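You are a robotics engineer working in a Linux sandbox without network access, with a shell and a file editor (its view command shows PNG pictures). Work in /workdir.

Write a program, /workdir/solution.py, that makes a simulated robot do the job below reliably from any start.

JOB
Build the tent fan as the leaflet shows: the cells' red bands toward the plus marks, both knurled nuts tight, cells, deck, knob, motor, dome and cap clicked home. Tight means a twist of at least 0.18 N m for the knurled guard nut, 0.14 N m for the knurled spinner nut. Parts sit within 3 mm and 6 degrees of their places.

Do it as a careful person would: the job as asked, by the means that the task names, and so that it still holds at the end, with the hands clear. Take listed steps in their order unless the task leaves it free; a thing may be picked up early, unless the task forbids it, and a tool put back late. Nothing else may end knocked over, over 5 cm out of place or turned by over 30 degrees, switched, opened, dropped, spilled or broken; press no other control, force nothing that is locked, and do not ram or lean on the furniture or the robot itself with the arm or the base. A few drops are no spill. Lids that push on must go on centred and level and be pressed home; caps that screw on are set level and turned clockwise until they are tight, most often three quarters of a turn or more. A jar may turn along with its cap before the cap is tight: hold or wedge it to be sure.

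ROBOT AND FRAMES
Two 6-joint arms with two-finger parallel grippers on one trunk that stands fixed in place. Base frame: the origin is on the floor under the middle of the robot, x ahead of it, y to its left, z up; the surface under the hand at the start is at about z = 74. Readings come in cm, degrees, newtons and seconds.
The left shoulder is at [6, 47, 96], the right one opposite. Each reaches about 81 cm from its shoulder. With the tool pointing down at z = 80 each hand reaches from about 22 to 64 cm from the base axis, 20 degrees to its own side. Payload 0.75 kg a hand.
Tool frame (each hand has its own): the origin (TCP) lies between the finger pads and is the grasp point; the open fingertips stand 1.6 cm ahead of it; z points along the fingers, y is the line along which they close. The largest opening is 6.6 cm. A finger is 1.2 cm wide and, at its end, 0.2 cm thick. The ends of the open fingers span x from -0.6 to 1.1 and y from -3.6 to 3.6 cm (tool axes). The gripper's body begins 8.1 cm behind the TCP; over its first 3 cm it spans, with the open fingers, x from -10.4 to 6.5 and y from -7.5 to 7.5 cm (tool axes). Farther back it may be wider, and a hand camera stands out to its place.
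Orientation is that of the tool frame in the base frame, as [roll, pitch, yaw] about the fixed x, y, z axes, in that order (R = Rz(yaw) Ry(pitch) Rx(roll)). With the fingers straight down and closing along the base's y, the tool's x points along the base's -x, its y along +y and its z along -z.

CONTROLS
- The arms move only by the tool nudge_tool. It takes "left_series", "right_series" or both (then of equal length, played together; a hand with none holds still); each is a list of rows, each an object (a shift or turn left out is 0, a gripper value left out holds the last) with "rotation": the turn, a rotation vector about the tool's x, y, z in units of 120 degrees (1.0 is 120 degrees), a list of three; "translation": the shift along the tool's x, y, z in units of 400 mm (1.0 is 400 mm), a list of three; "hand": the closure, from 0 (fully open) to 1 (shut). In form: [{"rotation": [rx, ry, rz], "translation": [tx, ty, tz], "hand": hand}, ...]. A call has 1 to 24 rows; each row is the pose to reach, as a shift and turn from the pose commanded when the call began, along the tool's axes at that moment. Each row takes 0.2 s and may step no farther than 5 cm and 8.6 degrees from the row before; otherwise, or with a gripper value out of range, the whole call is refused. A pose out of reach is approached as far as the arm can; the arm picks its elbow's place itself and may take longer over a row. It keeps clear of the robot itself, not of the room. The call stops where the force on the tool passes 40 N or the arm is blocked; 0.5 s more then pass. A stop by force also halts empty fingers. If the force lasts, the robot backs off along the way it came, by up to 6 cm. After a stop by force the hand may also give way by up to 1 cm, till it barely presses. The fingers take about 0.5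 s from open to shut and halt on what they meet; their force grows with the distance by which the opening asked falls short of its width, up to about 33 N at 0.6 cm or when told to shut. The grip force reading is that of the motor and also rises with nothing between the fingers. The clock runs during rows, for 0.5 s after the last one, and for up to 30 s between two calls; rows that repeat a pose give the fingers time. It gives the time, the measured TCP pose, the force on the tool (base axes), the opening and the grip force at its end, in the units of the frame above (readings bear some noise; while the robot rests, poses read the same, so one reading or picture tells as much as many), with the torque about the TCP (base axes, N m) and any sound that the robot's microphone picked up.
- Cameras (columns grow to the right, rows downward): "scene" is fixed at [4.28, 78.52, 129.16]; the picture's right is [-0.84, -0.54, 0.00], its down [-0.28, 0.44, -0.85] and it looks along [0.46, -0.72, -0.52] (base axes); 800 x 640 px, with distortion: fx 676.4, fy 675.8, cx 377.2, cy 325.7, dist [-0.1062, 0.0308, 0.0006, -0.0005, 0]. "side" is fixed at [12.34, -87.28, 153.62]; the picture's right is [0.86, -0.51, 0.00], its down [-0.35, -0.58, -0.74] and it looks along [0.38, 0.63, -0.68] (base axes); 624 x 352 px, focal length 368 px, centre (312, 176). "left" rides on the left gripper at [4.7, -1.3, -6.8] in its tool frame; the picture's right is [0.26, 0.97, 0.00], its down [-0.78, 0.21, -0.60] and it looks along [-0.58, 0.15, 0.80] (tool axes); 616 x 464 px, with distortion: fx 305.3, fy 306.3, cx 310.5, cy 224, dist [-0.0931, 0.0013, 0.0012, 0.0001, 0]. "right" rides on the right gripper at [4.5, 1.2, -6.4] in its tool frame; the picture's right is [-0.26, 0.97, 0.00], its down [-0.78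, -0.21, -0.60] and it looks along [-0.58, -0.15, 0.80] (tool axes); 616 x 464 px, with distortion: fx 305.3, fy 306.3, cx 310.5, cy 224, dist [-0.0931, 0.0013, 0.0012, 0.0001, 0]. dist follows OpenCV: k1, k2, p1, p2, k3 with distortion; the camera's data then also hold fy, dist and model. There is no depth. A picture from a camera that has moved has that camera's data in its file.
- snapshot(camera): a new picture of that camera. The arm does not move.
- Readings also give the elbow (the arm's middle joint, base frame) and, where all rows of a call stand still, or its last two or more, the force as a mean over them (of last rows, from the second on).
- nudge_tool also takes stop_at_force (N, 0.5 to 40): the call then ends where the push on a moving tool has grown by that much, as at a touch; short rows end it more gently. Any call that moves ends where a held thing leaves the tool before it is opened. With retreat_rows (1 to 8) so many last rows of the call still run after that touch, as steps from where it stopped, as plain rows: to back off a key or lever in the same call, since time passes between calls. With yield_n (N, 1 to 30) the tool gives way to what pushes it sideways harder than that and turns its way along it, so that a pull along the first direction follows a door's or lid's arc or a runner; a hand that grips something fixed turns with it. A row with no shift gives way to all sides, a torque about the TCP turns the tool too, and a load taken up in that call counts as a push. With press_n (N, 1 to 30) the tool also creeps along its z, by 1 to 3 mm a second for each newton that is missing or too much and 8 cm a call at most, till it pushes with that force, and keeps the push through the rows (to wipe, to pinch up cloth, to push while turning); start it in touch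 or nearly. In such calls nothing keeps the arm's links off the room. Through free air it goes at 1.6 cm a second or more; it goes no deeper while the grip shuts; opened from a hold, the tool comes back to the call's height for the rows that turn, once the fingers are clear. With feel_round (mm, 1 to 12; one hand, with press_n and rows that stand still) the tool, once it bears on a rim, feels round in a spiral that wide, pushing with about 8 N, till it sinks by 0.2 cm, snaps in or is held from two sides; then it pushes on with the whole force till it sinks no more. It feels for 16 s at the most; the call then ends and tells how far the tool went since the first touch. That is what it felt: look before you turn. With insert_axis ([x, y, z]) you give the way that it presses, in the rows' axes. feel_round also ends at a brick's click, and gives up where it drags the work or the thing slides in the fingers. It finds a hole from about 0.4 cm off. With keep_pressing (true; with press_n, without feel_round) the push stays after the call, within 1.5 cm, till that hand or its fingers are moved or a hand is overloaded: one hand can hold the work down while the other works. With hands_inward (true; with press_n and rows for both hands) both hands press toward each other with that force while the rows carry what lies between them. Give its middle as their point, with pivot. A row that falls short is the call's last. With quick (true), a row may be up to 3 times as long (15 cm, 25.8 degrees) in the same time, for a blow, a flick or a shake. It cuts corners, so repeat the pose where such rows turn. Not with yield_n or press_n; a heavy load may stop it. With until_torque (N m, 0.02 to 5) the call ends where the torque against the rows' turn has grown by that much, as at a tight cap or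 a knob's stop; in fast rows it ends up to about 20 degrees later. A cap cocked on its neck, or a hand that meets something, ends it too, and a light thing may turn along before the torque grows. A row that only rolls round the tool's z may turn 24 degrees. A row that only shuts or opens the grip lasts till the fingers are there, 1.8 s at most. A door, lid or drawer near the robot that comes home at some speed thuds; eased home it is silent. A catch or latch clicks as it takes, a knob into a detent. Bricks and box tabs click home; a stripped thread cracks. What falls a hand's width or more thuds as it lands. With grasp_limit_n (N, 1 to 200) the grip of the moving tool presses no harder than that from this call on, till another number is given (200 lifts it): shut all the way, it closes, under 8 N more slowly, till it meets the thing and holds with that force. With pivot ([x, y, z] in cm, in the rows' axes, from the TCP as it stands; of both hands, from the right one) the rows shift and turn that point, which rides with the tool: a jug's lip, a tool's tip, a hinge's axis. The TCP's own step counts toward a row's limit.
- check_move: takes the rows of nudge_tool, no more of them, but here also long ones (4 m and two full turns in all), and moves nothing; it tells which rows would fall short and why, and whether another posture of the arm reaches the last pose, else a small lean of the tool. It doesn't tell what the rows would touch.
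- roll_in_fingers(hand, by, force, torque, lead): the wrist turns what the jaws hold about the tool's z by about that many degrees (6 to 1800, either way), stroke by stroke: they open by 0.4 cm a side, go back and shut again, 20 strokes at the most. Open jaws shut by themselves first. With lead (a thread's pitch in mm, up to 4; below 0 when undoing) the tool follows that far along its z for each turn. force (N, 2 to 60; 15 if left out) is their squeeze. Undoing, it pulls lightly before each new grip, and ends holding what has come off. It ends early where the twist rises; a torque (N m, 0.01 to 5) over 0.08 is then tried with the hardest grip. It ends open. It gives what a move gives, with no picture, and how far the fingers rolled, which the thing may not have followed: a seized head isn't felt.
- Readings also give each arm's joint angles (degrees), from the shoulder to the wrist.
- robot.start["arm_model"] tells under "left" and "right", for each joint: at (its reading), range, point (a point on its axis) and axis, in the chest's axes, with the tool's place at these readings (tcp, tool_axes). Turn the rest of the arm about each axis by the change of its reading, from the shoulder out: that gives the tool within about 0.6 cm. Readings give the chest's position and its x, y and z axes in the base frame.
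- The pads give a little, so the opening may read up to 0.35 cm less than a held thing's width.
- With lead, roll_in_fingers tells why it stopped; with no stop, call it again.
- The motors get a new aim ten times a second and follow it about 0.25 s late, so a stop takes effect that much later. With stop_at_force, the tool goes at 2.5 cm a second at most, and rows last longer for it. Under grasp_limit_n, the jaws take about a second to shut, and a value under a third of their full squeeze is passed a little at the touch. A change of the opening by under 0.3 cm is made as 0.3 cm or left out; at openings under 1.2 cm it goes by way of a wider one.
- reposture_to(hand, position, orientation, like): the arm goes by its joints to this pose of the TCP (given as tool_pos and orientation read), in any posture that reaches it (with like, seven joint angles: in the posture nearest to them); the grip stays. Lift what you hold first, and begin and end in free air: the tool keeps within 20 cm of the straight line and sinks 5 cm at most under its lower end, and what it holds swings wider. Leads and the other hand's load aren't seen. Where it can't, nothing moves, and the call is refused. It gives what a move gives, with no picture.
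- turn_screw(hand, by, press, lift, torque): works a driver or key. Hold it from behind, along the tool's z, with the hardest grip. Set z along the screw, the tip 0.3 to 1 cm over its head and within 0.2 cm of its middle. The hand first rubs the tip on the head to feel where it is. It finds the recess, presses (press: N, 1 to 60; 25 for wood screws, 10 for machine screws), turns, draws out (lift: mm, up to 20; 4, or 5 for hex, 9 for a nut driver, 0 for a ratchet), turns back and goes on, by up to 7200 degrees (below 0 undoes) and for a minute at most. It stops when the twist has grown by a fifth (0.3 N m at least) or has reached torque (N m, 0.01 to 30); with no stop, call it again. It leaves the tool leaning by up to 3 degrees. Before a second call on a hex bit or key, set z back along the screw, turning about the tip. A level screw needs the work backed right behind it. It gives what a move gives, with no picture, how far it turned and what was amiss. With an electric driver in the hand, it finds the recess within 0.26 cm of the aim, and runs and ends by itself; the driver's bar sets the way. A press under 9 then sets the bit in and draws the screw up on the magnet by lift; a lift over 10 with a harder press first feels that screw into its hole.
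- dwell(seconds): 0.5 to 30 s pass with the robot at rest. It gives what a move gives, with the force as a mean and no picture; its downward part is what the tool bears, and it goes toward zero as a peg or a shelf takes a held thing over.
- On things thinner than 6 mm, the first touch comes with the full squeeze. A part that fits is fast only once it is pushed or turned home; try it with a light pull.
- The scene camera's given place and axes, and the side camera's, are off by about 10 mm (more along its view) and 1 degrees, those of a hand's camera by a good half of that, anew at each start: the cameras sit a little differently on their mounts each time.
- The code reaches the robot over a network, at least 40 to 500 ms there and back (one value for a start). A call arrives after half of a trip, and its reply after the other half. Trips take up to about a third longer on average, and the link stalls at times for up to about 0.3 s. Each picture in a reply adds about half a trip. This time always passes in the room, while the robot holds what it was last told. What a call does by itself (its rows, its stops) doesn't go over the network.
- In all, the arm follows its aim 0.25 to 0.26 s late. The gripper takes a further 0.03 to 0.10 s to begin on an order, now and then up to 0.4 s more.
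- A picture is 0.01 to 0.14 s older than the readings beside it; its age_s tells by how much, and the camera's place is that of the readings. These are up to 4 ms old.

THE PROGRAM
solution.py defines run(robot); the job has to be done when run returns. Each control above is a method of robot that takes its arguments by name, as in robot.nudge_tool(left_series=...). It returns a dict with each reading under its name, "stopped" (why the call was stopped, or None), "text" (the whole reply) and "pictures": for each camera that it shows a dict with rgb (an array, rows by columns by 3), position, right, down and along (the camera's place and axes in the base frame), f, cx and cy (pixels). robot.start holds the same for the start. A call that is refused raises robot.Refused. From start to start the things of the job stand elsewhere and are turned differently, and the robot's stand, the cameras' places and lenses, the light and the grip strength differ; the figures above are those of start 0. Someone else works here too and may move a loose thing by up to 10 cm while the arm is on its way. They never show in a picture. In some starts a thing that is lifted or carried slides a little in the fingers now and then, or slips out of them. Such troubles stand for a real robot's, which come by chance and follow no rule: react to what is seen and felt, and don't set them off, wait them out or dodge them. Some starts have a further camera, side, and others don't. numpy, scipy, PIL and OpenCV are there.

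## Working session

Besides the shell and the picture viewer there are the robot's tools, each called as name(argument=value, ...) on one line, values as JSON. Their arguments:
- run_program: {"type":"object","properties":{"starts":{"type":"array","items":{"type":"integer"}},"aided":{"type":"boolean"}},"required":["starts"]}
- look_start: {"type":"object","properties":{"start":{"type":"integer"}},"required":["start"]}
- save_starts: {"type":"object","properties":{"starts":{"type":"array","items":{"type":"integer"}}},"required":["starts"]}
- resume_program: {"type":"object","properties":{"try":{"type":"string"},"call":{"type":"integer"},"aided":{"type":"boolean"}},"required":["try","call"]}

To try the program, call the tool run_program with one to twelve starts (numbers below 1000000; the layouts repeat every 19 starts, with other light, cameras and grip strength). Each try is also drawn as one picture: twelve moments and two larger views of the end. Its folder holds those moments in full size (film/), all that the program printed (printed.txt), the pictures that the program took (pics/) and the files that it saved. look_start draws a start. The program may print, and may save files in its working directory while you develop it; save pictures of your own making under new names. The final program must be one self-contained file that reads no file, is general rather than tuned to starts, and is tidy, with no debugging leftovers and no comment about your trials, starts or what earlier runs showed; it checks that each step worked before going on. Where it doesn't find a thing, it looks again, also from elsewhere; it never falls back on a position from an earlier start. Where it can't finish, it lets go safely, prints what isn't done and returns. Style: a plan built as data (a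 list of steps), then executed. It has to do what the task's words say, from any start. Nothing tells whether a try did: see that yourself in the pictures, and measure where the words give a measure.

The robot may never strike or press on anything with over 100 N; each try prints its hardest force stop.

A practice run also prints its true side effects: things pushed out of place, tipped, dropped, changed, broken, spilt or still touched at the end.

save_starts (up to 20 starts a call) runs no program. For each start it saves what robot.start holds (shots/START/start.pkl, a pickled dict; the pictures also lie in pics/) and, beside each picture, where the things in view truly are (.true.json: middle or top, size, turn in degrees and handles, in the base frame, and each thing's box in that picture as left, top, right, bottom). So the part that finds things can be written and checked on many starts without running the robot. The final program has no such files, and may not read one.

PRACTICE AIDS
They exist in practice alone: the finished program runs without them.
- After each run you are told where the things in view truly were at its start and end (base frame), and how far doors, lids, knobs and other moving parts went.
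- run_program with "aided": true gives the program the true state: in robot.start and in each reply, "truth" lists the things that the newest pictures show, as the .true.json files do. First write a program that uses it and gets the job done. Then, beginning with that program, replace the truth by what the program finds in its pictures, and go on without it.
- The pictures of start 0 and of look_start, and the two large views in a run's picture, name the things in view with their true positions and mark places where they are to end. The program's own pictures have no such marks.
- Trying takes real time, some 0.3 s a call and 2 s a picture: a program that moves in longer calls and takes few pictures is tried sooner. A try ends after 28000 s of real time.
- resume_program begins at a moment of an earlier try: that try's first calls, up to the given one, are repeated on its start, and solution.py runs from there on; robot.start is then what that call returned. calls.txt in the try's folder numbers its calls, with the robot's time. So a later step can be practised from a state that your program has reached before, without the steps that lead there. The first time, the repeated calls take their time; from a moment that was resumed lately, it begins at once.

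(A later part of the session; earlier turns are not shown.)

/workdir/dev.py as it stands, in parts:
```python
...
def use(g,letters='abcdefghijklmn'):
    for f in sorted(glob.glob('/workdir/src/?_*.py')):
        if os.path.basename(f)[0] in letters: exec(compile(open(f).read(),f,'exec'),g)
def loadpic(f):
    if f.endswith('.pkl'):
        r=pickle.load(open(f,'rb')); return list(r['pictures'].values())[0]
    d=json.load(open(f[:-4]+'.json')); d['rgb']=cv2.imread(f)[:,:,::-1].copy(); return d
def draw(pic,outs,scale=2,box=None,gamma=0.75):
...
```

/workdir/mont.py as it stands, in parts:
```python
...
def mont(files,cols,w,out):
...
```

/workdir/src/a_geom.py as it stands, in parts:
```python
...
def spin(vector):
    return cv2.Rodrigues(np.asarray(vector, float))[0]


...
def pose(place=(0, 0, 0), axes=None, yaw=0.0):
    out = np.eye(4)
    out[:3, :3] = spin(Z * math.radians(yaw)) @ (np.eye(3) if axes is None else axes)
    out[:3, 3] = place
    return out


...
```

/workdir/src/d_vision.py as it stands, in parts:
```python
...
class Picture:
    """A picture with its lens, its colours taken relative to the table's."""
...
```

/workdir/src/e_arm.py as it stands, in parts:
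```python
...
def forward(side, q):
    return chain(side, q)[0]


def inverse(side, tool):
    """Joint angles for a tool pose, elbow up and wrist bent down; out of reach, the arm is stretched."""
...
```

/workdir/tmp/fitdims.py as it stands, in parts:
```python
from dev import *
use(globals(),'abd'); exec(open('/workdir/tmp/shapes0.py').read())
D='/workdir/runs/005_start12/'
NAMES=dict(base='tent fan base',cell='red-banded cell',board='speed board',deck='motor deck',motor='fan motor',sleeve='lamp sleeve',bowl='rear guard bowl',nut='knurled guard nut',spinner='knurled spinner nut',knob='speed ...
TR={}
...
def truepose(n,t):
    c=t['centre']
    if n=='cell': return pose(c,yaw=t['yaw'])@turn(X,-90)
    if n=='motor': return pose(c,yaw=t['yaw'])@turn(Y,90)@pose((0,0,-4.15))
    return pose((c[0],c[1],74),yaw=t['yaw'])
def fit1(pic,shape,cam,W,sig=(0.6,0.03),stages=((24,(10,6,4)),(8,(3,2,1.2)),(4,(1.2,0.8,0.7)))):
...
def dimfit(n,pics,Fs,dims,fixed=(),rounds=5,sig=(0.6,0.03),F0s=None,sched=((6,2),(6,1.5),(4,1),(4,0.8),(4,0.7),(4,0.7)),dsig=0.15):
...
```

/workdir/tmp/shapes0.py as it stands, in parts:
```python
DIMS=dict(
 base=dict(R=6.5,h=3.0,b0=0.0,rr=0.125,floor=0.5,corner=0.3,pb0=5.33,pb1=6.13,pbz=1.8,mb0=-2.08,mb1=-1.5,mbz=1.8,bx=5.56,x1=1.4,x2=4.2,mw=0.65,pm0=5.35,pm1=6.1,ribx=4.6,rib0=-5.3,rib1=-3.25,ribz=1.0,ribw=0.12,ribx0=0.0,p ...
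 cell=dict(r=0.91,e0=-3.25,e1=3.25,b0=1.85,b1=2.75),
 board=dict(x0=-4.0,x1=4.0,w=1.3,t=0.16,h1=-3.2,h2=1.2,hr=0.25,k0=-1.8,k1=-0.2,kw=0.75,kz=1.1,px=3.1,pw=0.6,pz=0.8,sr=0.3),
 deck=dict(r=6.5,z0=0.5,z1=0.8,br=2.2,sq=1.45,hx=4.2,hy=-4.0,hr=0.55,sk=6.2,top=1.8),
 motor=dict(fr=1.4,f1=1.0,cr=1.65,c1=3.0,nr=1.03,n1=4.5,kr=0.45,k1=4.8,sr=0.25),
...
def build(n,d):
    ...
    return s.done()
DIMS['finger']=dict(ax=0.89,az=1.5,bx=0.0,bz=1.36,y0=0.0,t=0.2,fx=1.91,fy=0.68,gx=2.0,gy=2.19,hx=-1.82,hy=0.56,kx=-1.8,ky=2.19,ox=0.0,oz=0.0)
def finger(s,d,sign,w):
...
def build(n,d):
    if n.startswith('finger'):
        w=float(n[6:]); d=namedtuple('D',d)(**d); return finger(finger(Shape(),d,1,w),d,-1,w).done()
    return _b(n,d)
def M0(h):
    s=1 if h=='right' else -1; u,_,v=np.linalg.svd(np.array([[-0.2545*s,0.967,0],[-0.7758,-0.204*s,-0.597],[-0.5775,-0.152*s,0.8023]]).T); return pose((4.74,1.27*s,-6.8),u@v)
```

View /workdir/tmp/m.png

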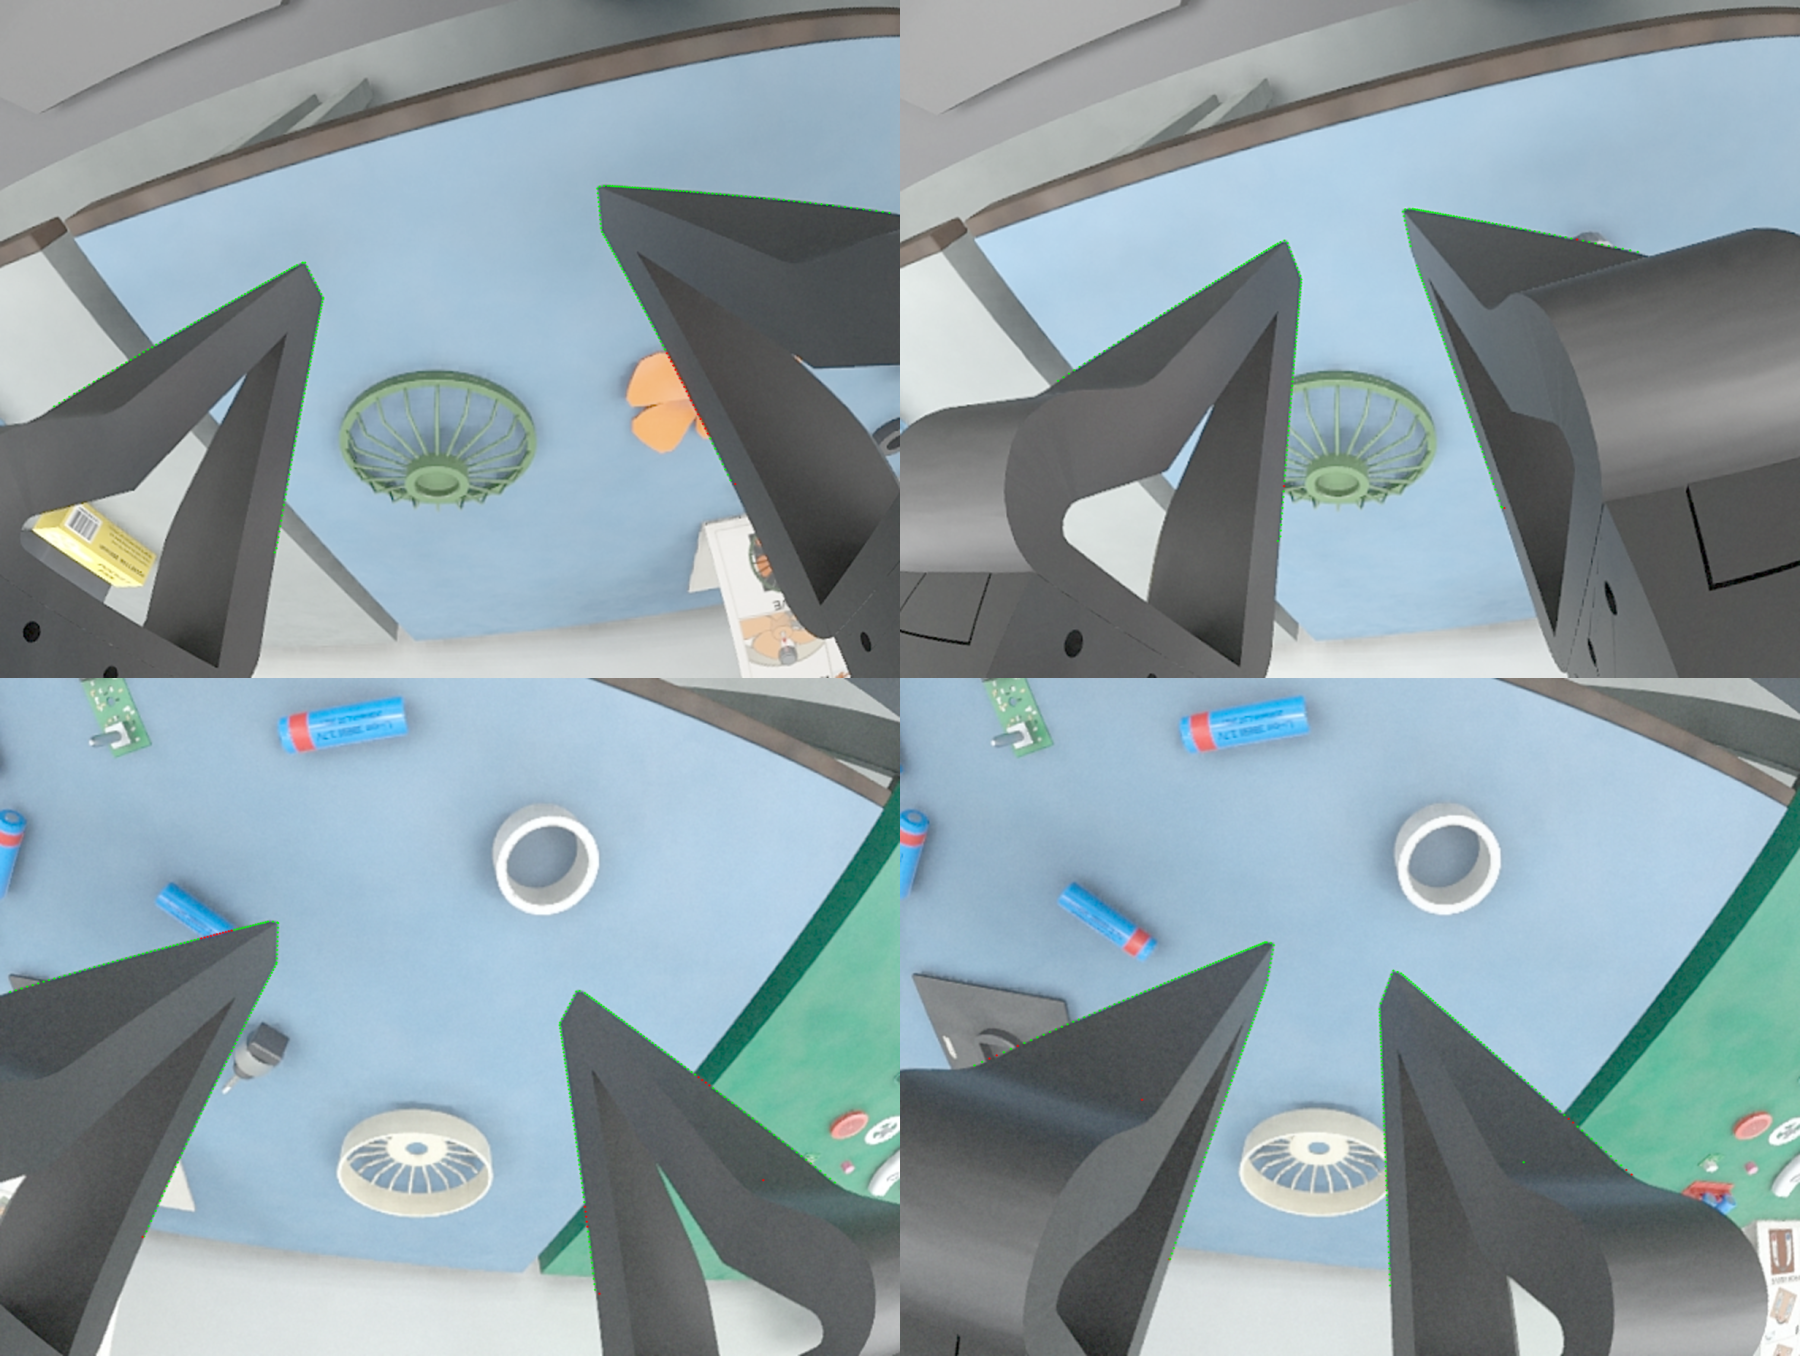

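```bash
cd /workdir; python3 - <<'E'
s=open('tmp/shapes0.py').read()
s=s.replace("ax=0.89,az=1.5,bx=0.0,bz=1.36,y0=0.0,t=0.2,fx=1.91,fy=0.68,gx=2.0,gy=2.19,hx=-1.82,hy=0.56,kx=-1.8,ky=2.19,ox=0.0,oz=0.0","ax=0.872,az=1.536,bx=-0.137,bz=1.527,y0=0.0,t=0.188,fx=1.91,fy=0.62,gx=1.902,gy=2.489,hx=-2.008,hy=0.518,kx=-2.0,ky=2.39,ox=-0.03,oz=0.03")
s=s.replace("b0=0.0,rr=0.125,floor=0.5,corner=0.3,pb0=5.33,pb1=6.13,pbz=1.8,mb0=-2.08,mb1=-1.5,mbz=1.8,bx=5.56,x1=1.4,x2=4.2,mw=0.65,pm0=5.35,pm1=6.1,ribx=4.6,rib0=-5.3,rib1=-3.25,ribz=1.0,ribw=0.12","b0=0.45,rr=0.155,floor=0.5,corner=0.25,pb0=5.33,pb1=6.08,pbz=1.8,mb0=-2.07,mb1=-1.58,mbz=1.8,bx=5.55,x1=1.4,x2=4.2,mw=0.645,pm0=5.325,pm1=6.07,ribx=4.6,rib0=-5.4,rib1=-3.2,ribz=1.15,ribw=0.15")
open('tmp/shapes0.py','w').write(s)
E
cat > tmp/fitall.py <<'E'
from fitdims import *
use(globals(),'e')
MT={'right':pose((4.6,1.27,-7.4),M0('right')[:3,:3]@spin(np.radians([-0.07,-0.41,0.42]))),'left':pose((5.75,-0.87,-6.6),M0('left')[:3,:3]@spin(np.radians([-0.8,0.14,-0.11])))}
DQ={'right':np.array([0.68,0.11,-0.14,-1.06,-0.67,0.27]),'left':np.zeros(6)}
def camof(f,p):
    h='left' if 'left' in f else 'right'; return forward(h,inverse(h,p.told@inv(M0(h)))+DQ[h])@MT[h]
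FIX=dict(cell=('e0',),board=('x0','t'),deck=('r','top'),motor=(),sleeve=(),bowl=('h',),nut=(),spinner=(),knob=(),cap=('rs',),dome=('h',),propeller=('h',))
I=[]
for n in sys.argv[1:]:
    W=truepose(n,TR[NAMES[n]]); sh=build(n,DIMS[n])
    files=sorted(glob.glob(D+NAMES[n].replace(' ','_')+'*.pkl')); pics=[Picture(loadpic(f)) for f in files]; cams=[camof(f,p) for f,p in zip(files,pics)]
    big=n in('deck','bowl','dome'); sig=(0.4,0.02) if big or 'left' in files[0] else (0.15,0.005)
    Fs=[fit1(p,sh,c,W,sig=sig)[0] for p,c in zip(pics,cams)]
    outs=dimfit(n,pics,Fs,DIMS[n],fixed=FIX[n],sig=(0.3,0.02) if big else (0.15,0.005),F0s=[inv(c)@W for c in cams])
    print('  off',np.array([(c@F)[:3,3]-W[:3,3] for c,F in zip(cams,Fs)]).mean(0))
    I+=[draw(p,[(o,F)],box=10,scale=3) for p,o,F in list(zip(pics,outs,Fs))[:4]][:4]
    I+=[I[-1]]*(-len(I)%4)
mont(I,4 if len(I)<20 else 6,480 if len(I)<20 else 330,'/workdir/tmp/m.png')
E
./py tmp/fitall.py cell board deck motor
```

```text
cell r=0.871(0.004) e1=3.206(0.027) b0=1.636(0.022) b1=2.630(0.025) bloom -0.06
  inl [0.89 0.82 0.85 0.89 0.86 0.85] rms [0.4  0.4  0.51 0.43 0.4  0.48]
  off [-0.1   0.03 -0.05]
board x1=3.900(0.028) w=1.273(0.005) h1=-3.219(0.010) h2=1.147(0.021) hr=0.196(0.005) k0=-1.781(0.011) k1=-0.265(0.016) kw=0.660(0.006) kz=1.015(0.012) px=2.947(0.025) pw=0.573(0.005) pz=0.816(0.013) sr=0.243(0.005) bloom -0.11
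  inl [0.9  0.76 0.81 0.83 0.76 0.77] rms [0.35 0.38 0.42 0.42 0.43 0.39]
  off [-0.13  0.01  0.01]
deck z0=0.536(0.021) z1=0.816(0.010) br=2.400(0.008) sq=1.356(0.005) hx=4.172(0.016) hy=-4.290(0.014) hr=0.547(0.011) sk=6.074(0.018) bloom 0.04
  inl [0.84 0.84 0.84 0.85 0.78] rms [0.22 0.25 0.27 0.26 0.44]
  off [ 0.08  0.12 -0.11]
motor fr=1.290(0.005) f1=1.048(0.007) cr=1.640(0.006) c1=2.984(0.008) nr=1.061(0.005) n1=4.610(0.009) kr=0.558(0.011) k1=4.907(0.013) sr=0.235(0.003) bloom 0.48
  inl [0.75 0.85 0.75 0.75 0.71 0.71] rms [0.47 0.41 0.62 0.48 0.53 0.61]
  off [-0.02 -0.02 -0.13]
```

View /workdir/tmp/m.png

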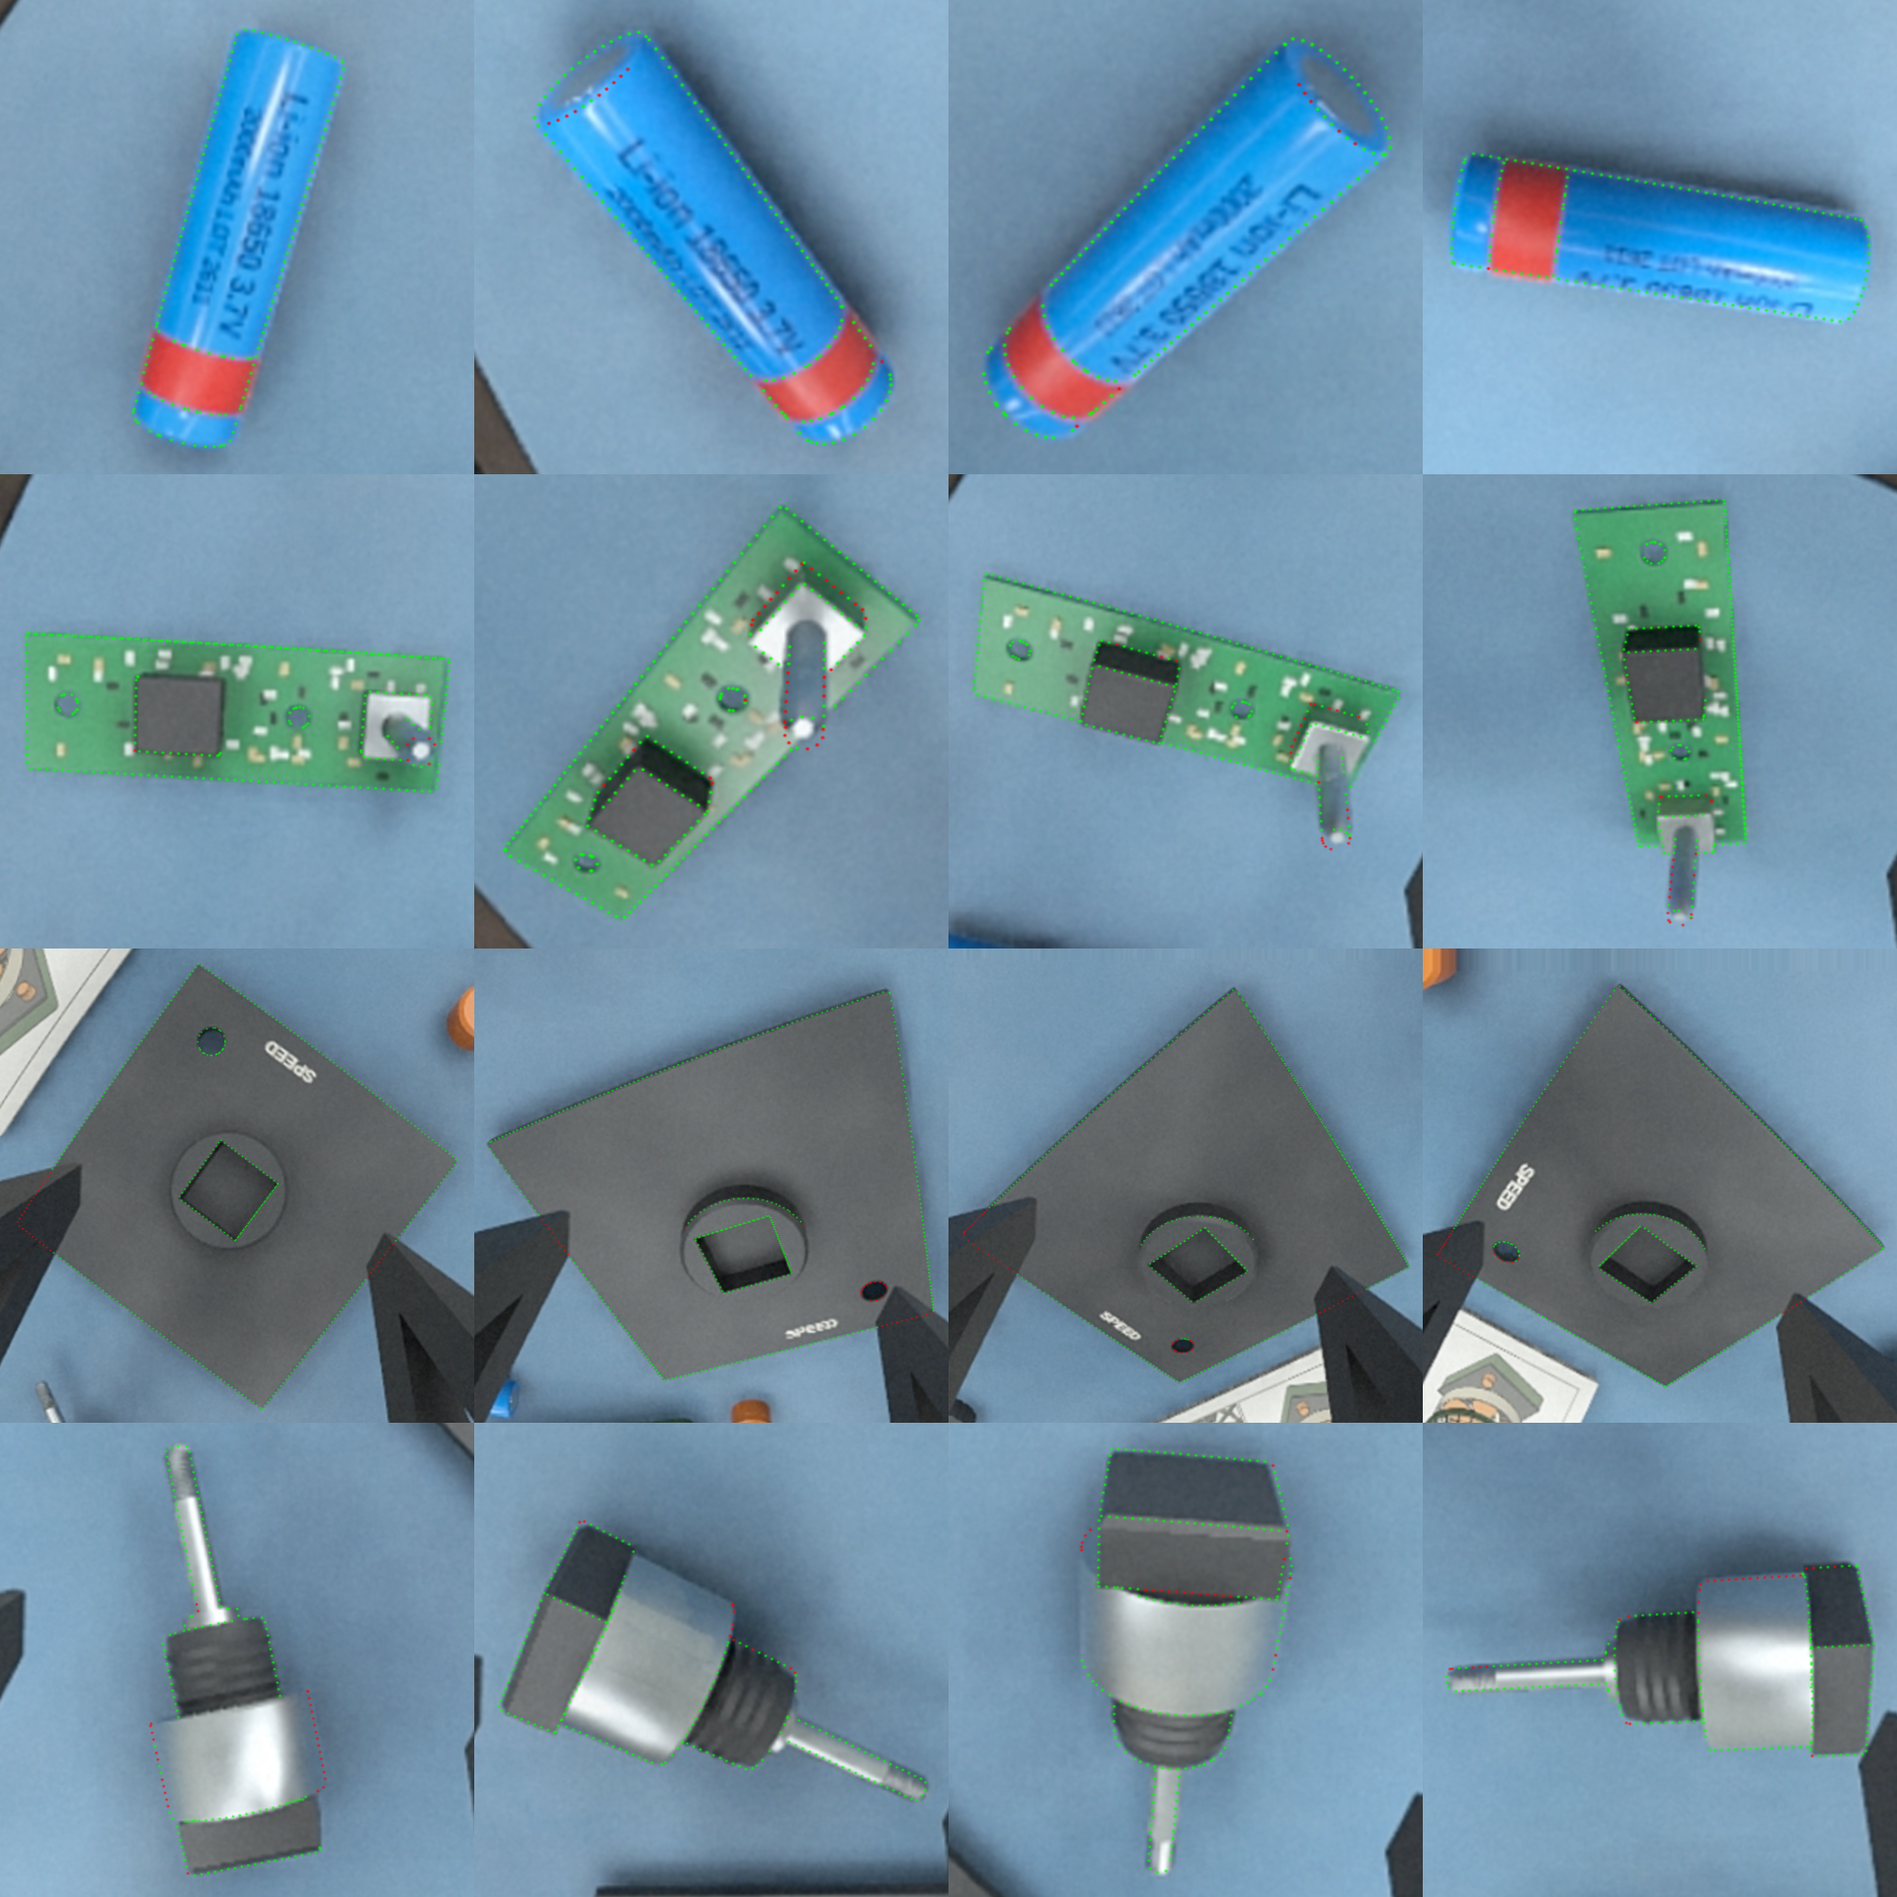

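```bash
cd /workdir && ls -la . src tmp runs && cat src/a_geom.py src/b_mesh.py
```

```text
.:
total 56
drwxr-xr-x  8 agent agent 4096 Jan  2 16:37 .
drwxr-xr-x 22 root  root  4096 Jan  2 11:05 ..
-rw-r--r--  1 agent agent  200 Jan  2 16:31 crop.py
-rw-r--r--  1 agent agent 1437 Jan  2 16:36 dev.py
-rw-r--r--  1 agent agent  713 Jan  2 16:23 mont.py
drwxr-xr-x  2 agent agent 4096 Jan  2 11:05 pics
-rwxr-xr-x  1 agent agent  116 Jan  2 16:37 py
drwxr-xr-x  7 agent agent 4096 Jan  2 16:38 runs
drwxr-xr-x 21 agent agent 4096 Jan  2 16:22 shots
-rw-r--r--  1 agent agent 6586 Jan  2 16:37 solution.py
drwxr-xr-x  2 agent agent 4096 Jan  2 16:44 src
drwxr-xr-x  3 agent agent 4096 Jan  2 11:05 start0
drwxr-xr-x  2 agent agent 4096 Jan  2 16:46 tmp

runs:
total 36
drwxr-xr-x 7 agent agent  4096 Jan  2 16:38 .
drwxr-xr-x 8 agent agent  4096 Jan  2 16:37 ..
drwxr-xr-x 3 agent agent  4096 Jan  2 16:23 002_start2
drwxr-xr-x 4 agent agent  4096 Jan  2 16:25 003_start0
drwxr-xr-x 4 agent agent  4096 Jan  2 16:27 004_start0
drwxr-xr-x 4 agent agent 12288 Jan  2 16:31 005_start12
drwxr-xr-x 4 agent agent  4096 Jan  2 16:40 006_start12

src:
total 44
drwxr-xr-x 2 agent agent 4096 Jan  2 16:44 .
drwxr-xr-x 8 agent agent 4096 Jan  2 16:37 ..
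-rw-r--r-- 1 agent agent 1855 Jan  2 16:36 a_geom.py
-rw-r--r-- 1 agent agent 5911 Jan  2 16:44 b_mesh.py
-rw-r--r-- 1 agent agent 8964 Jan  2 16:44 d_vision.py
-rw-r--r-- 1 agent agent 2421 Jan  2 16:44 e_arm.py
-rw-r--r-- 1 agent agent 5318 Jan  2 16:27 ex_lib.py

tmp:
total 10788
drwxr-xr-x 2 agent agent    4096 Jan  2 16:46 .
drwxr-xr-x 8 agent agent    4096 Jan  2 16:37 ..
-rw-r--r-- 1 agent agent   29652 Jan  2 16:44 basefits.pkl
-rw-r--r-- 1 agent agent     735 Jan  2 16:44 err.py
-rw-r--r-- 1 agent agent    1867 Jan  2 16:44 err2.py
-rw-r--r-- 1 agent agent    2069 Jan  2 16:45 fing.py
-rw-r--r-- 1 agent agent    2270 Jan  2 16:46 fing2.py
-rw-r--r-- 1 agent agent    1348 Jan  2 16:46 fitall.py
-rw-r--r-- 1 agent agent    3563 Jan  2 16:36 fitdims.py
-rw-r--r-- 1 agent agent    1008 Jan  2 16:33 g.py
-rw-r--r-- 1 agent agent 3732808 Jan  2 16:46 m.png
-rw-r--r-- 1 agent agent 3987598 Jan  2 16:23 m1.png
-rw-r--r-- 1 agent agent 3228358 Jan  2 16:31 m2.png
-rw-r--r-- 1 agent agent    4748 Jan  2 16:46 shapes0.py
-rw-r--r-- 1 agent agent     629 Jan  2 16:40 st.py
-rw-r--r-- 1 agent agent     649 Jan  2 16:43 v.py
-rw-r--r-- 1 agent agent     669 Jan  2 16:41 z.py
import math
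from collections import namedtuple

import cv2
import numpy as np
from scipy.spatial.transform import Rotation

# ---------------------------------------------------------------- geometry
# Lengths are in cm. A pose is a 4 x 4 matrix; a step is (shift, rotation vector).

X, Y, Z = np.eye(3)
inv, norm = np.linalg.inv, np.linalg.norm


def unit(v):
    return np.asarray(v, float) / norm(v)


def spin(vector):
    return cv2.Rodrigues(np.asarray(vector, float))[0]


def spin_vector(matrix):
    return Rotation.from_matrix(matrix[:3, :3]).as_rotvec()


def pose(place=(0, 0, 0), axes=None, yaw=0.0):
    out = np.eye(4)
    out[:3, :3] = spin(Z * math.radians(yaw)) @ (np.eye(3) if axes is None else axes)
    out[:3, 3] = place
    return out


def turn(axis, degrees):
    return pose(axes=spin(unit(axis) * math.radians(degrees)))


def step_pose(step):
    return pose(step[:3], spin(step[3:6]))


def pose_step(frame):
    return np.concatenate([frame[:3, 3], spin_vector(frame)])


def shifted(frame, by):
    return pose(by) @ frame


def carry(frame, points):
    return np.asarray(points, float) @ frame[:3, :3].T + frame[:3, 3]


def yaw_of(vector):
    return math.degrees(math.atan2(vector[1], vector[0]))


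def wrap(degrees, period=360.0):
    return (degrees + period / 2) % period - period / 2


def angle(a, b):
    return math.degrees(math.atan2(norm(np.cross(a, b)), np.dot(a, b)))


def aligning(a, b):
    """The smallest rotation that takes direction a to direction b."""
    axis = np.cross(a, b)
    return spin(axis / max(norm(axis), 1e-12) * math.radians(angle(a, b)))


def gap(a, b):
    """Distance and angle (degrees) between two poses."""
    step = pose_step(inv(a) @ b)
    return norm(step[:3]), math.degrees(norm(step[3:]))


def blend(a, b, share):
    return a @ step_pose(pose_step(inv(a) @ b) * share)


# ---------------------------------------------------------------- meshes

# Colours as log RGB relative to the table, and how far the brightness may stray.
COLOURS = {
    "table": ((0.0, 0.0, 0.0), 0.45), "green": ((-0.25, -0.25, -0.85), 0.45),
    "black": ((-0.3, -0.6, -0.8), 0.7), "finger": ((-0.9, -1.2, -1.4), 0.8),
    "cream": ((0.8, 0.5, 0.15), 0.35), "white": ((0.75, 0.45, 0.25), 0.4),
    "orange": ((0.9, 0.05, -0.9), 0.4), "blue": ((-0.9, -0.1, 0.25), 0.4),
    "red": ((0.6, -0.9, -1.1), 0.4), "grey": ((0.45, 0.2, 0.0), 0.45),
    "board": ((-0.5, 0.0, -0.8), 0.4), "steel": ((0.35, 0.15, 0.0), 0.9),
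}
PAINT = {name: index for index, name in enumerate(COLOURS)}


class Shape:
    """A mesh of flat quadrangles with the edges by which it is tracked."""

    def __init__(self):
        self.points, self.faces, self.paints, self.edges = [], [], [], []

    def solid(self, points, faces, paints, tracked=True):
        first, first_face, open_edges = len(self.points), len(self.faces), {}
        self.points += [tuple(p) for p in points]
        for index, face in enumerate(faces):
            face = [first + corner for corner in face]
            self.faces.append(face + face[-1:] * (4 - len(face)))
            self.paints.append(PAINT[paints if isinstance(paints, str) else paints[index]])
            for a, b in zip(face, face[1:] + face[:1]) if tracked else ():
                if (b, a) in open_edges:
                    self.edges.append((a, b, first_face + index, open_edges.pop((b, a))))
                else:
                    open_edges[a, b] = first_face + index
        return self

    def loft(self, loops, paints, tracked=True, closed=False):
        """Joins anticlockwise loops that run up the outside; the ends are capped or joined."""
        size, count = len(loops[0]), len(loops)
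        paints = [paints] * (count + 1) if isinstance(paints, str) else paints
        points, faces, colours = list(np.concatenate(loops)), [], []
        for level in range(count if closed else count - 1):
            low, high = level * size, (level + 1) % count * size
            faces += [(low + k, low + (k + 1) % size, high + (k + 1) % size, high + k) for k in range(size)]
            colours += [paints[level]] * size
        for level, order in () if closed else ((0, -1), (count - 1, 1)):
            points.append(np.mean(loops[level], axis=0))
            faces += [(len(points) - 1, level * size + k, level * size + (k + 1) % size)[::order]
                      for k in range(size)]
            colours += [paints[min(level, count - 2)]] * size
        return self.solid(points, faces, colours, tracked)

    def lathe(self, profile, paints, at=(0, 0), sides=32, **how):
        angles = np.arange(sides) * 2 * math.pi / sides
        ring = np.stack([np.cos(angles), np.sin(angles), 0 * angles], 1) * (1 + (math.pi / sides) ** 2 / 3)
        return self.loft([ring * r + (*at, z) for r, z in profile], paints, **how)

    def square(self, profile, paints, corner=0.0, **how):
        """Like lathe, for a square section with cut corners."""
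        def loop(r, z):
            c = max(corner - (profile[0][0] - r) * 0.6, 0.01) if corner else 0
            quarter = [(r, r - c, z), (r - c, r, z)] if corner else [(r, r, z)]
            return np.concatenate([carry(turn(Z, 90 * k), quarter) for k in range(4)])
        return self.loft([loop(r, z) for r, z in profile], paints, **how)

    def box(self, xs, ys, zs, paint, tracked=True):
        points = [(x, y, z) for z in zs for y in ys for x in xs]
        faces = [(0, 2, 3, 1), (4, 5, 7, 6), (0, 1, 5, 4), (2, 6, 7, 3), (0, 4, 6, 2), (1, 3, 7, 5)]
        return self.solid(points, faces, paint, tracked)

    def done(self):
        self.points, self.faces = np.array(self.points, float), np.array(self.faces)
        self.paints, self.edges = np.array(self.paints), np.array(self.edges, int).reshape(-1, 4)
        corners = self.points[self.faces]
        normals = np.cross(corners[:, 2] - corners[:, 0], corners[:, 3] - corners[:, 1])
        self.normals = normals / np.maximum(norm(normals, axis=1, keepdims=True), 1e-12)
        one, other = self.edges[:, 2], self.edges[:, 3]
        convex = ((corners[other].mean(1) - corners[one].mean(1)) * self.normals[one]).sum(1) < 0
        self.sharp = (convex & ((self.normals[one] * self.normals[other]).sum(1) < 0.6)
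                      | (self.paints[one] != self.paints[other]))
        return self

    def facing(self, frame):
        """Which faces show to an eye at the origin of the frame in which the shape has this pose."""
        eye = inv(frame)[:3, 3]
        return ((eye - self.points[self.faces[:, 0]]) * self.normals).sum(1) > 0


def cast(rays, bodies):
    """Depth, paint, normal and body index met by rays from the origin; bodies are (shape, pose)."""
    count = len(rays)
    depth, paint = np.full(count, 1e3), np.zeros(count, int)
    normal, owner = np.zeros((count, 3)), np.full(count, -1)
    rays = rays.astype(np.float32)
    for index, (shape, frame) in enumerate(bodies):
        shown = np.flatnonzero(shape.facing(frame))
        corners = carry(frame, shape.points)[shape.faces[shown]]
        sides = np.cross(np.roll(corners, -1, 1), corners).astype(np.float32)
        ray, face = np.nonzero((rays @ sides[:, 0].T >= 0) & (rays @ sides[:, 1].T >= 0)
                               & (rays @ sides[:, 2].T >= 0) & (rays @ sides[:, 3].T >= 0))
        normals = shape.normals[shown[face]] @ frame[:3, :3].T
        far = (corners[face, 0] * normals).sum(1) / np.minimum((rays[ray] * normals).sum(1), -1e-9)
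        order = np.argsort(-far)
        order = order[(far[order] > 0) & (far[order] < depth[ray[order]])]
        hit = ray[order]
        depth[hit], paint[hit] = far[order], shape.paints[shown[face[order]]]
        normal[hit], owner[hit] = normals[order], index
    return depth, paint, normal, owner
```

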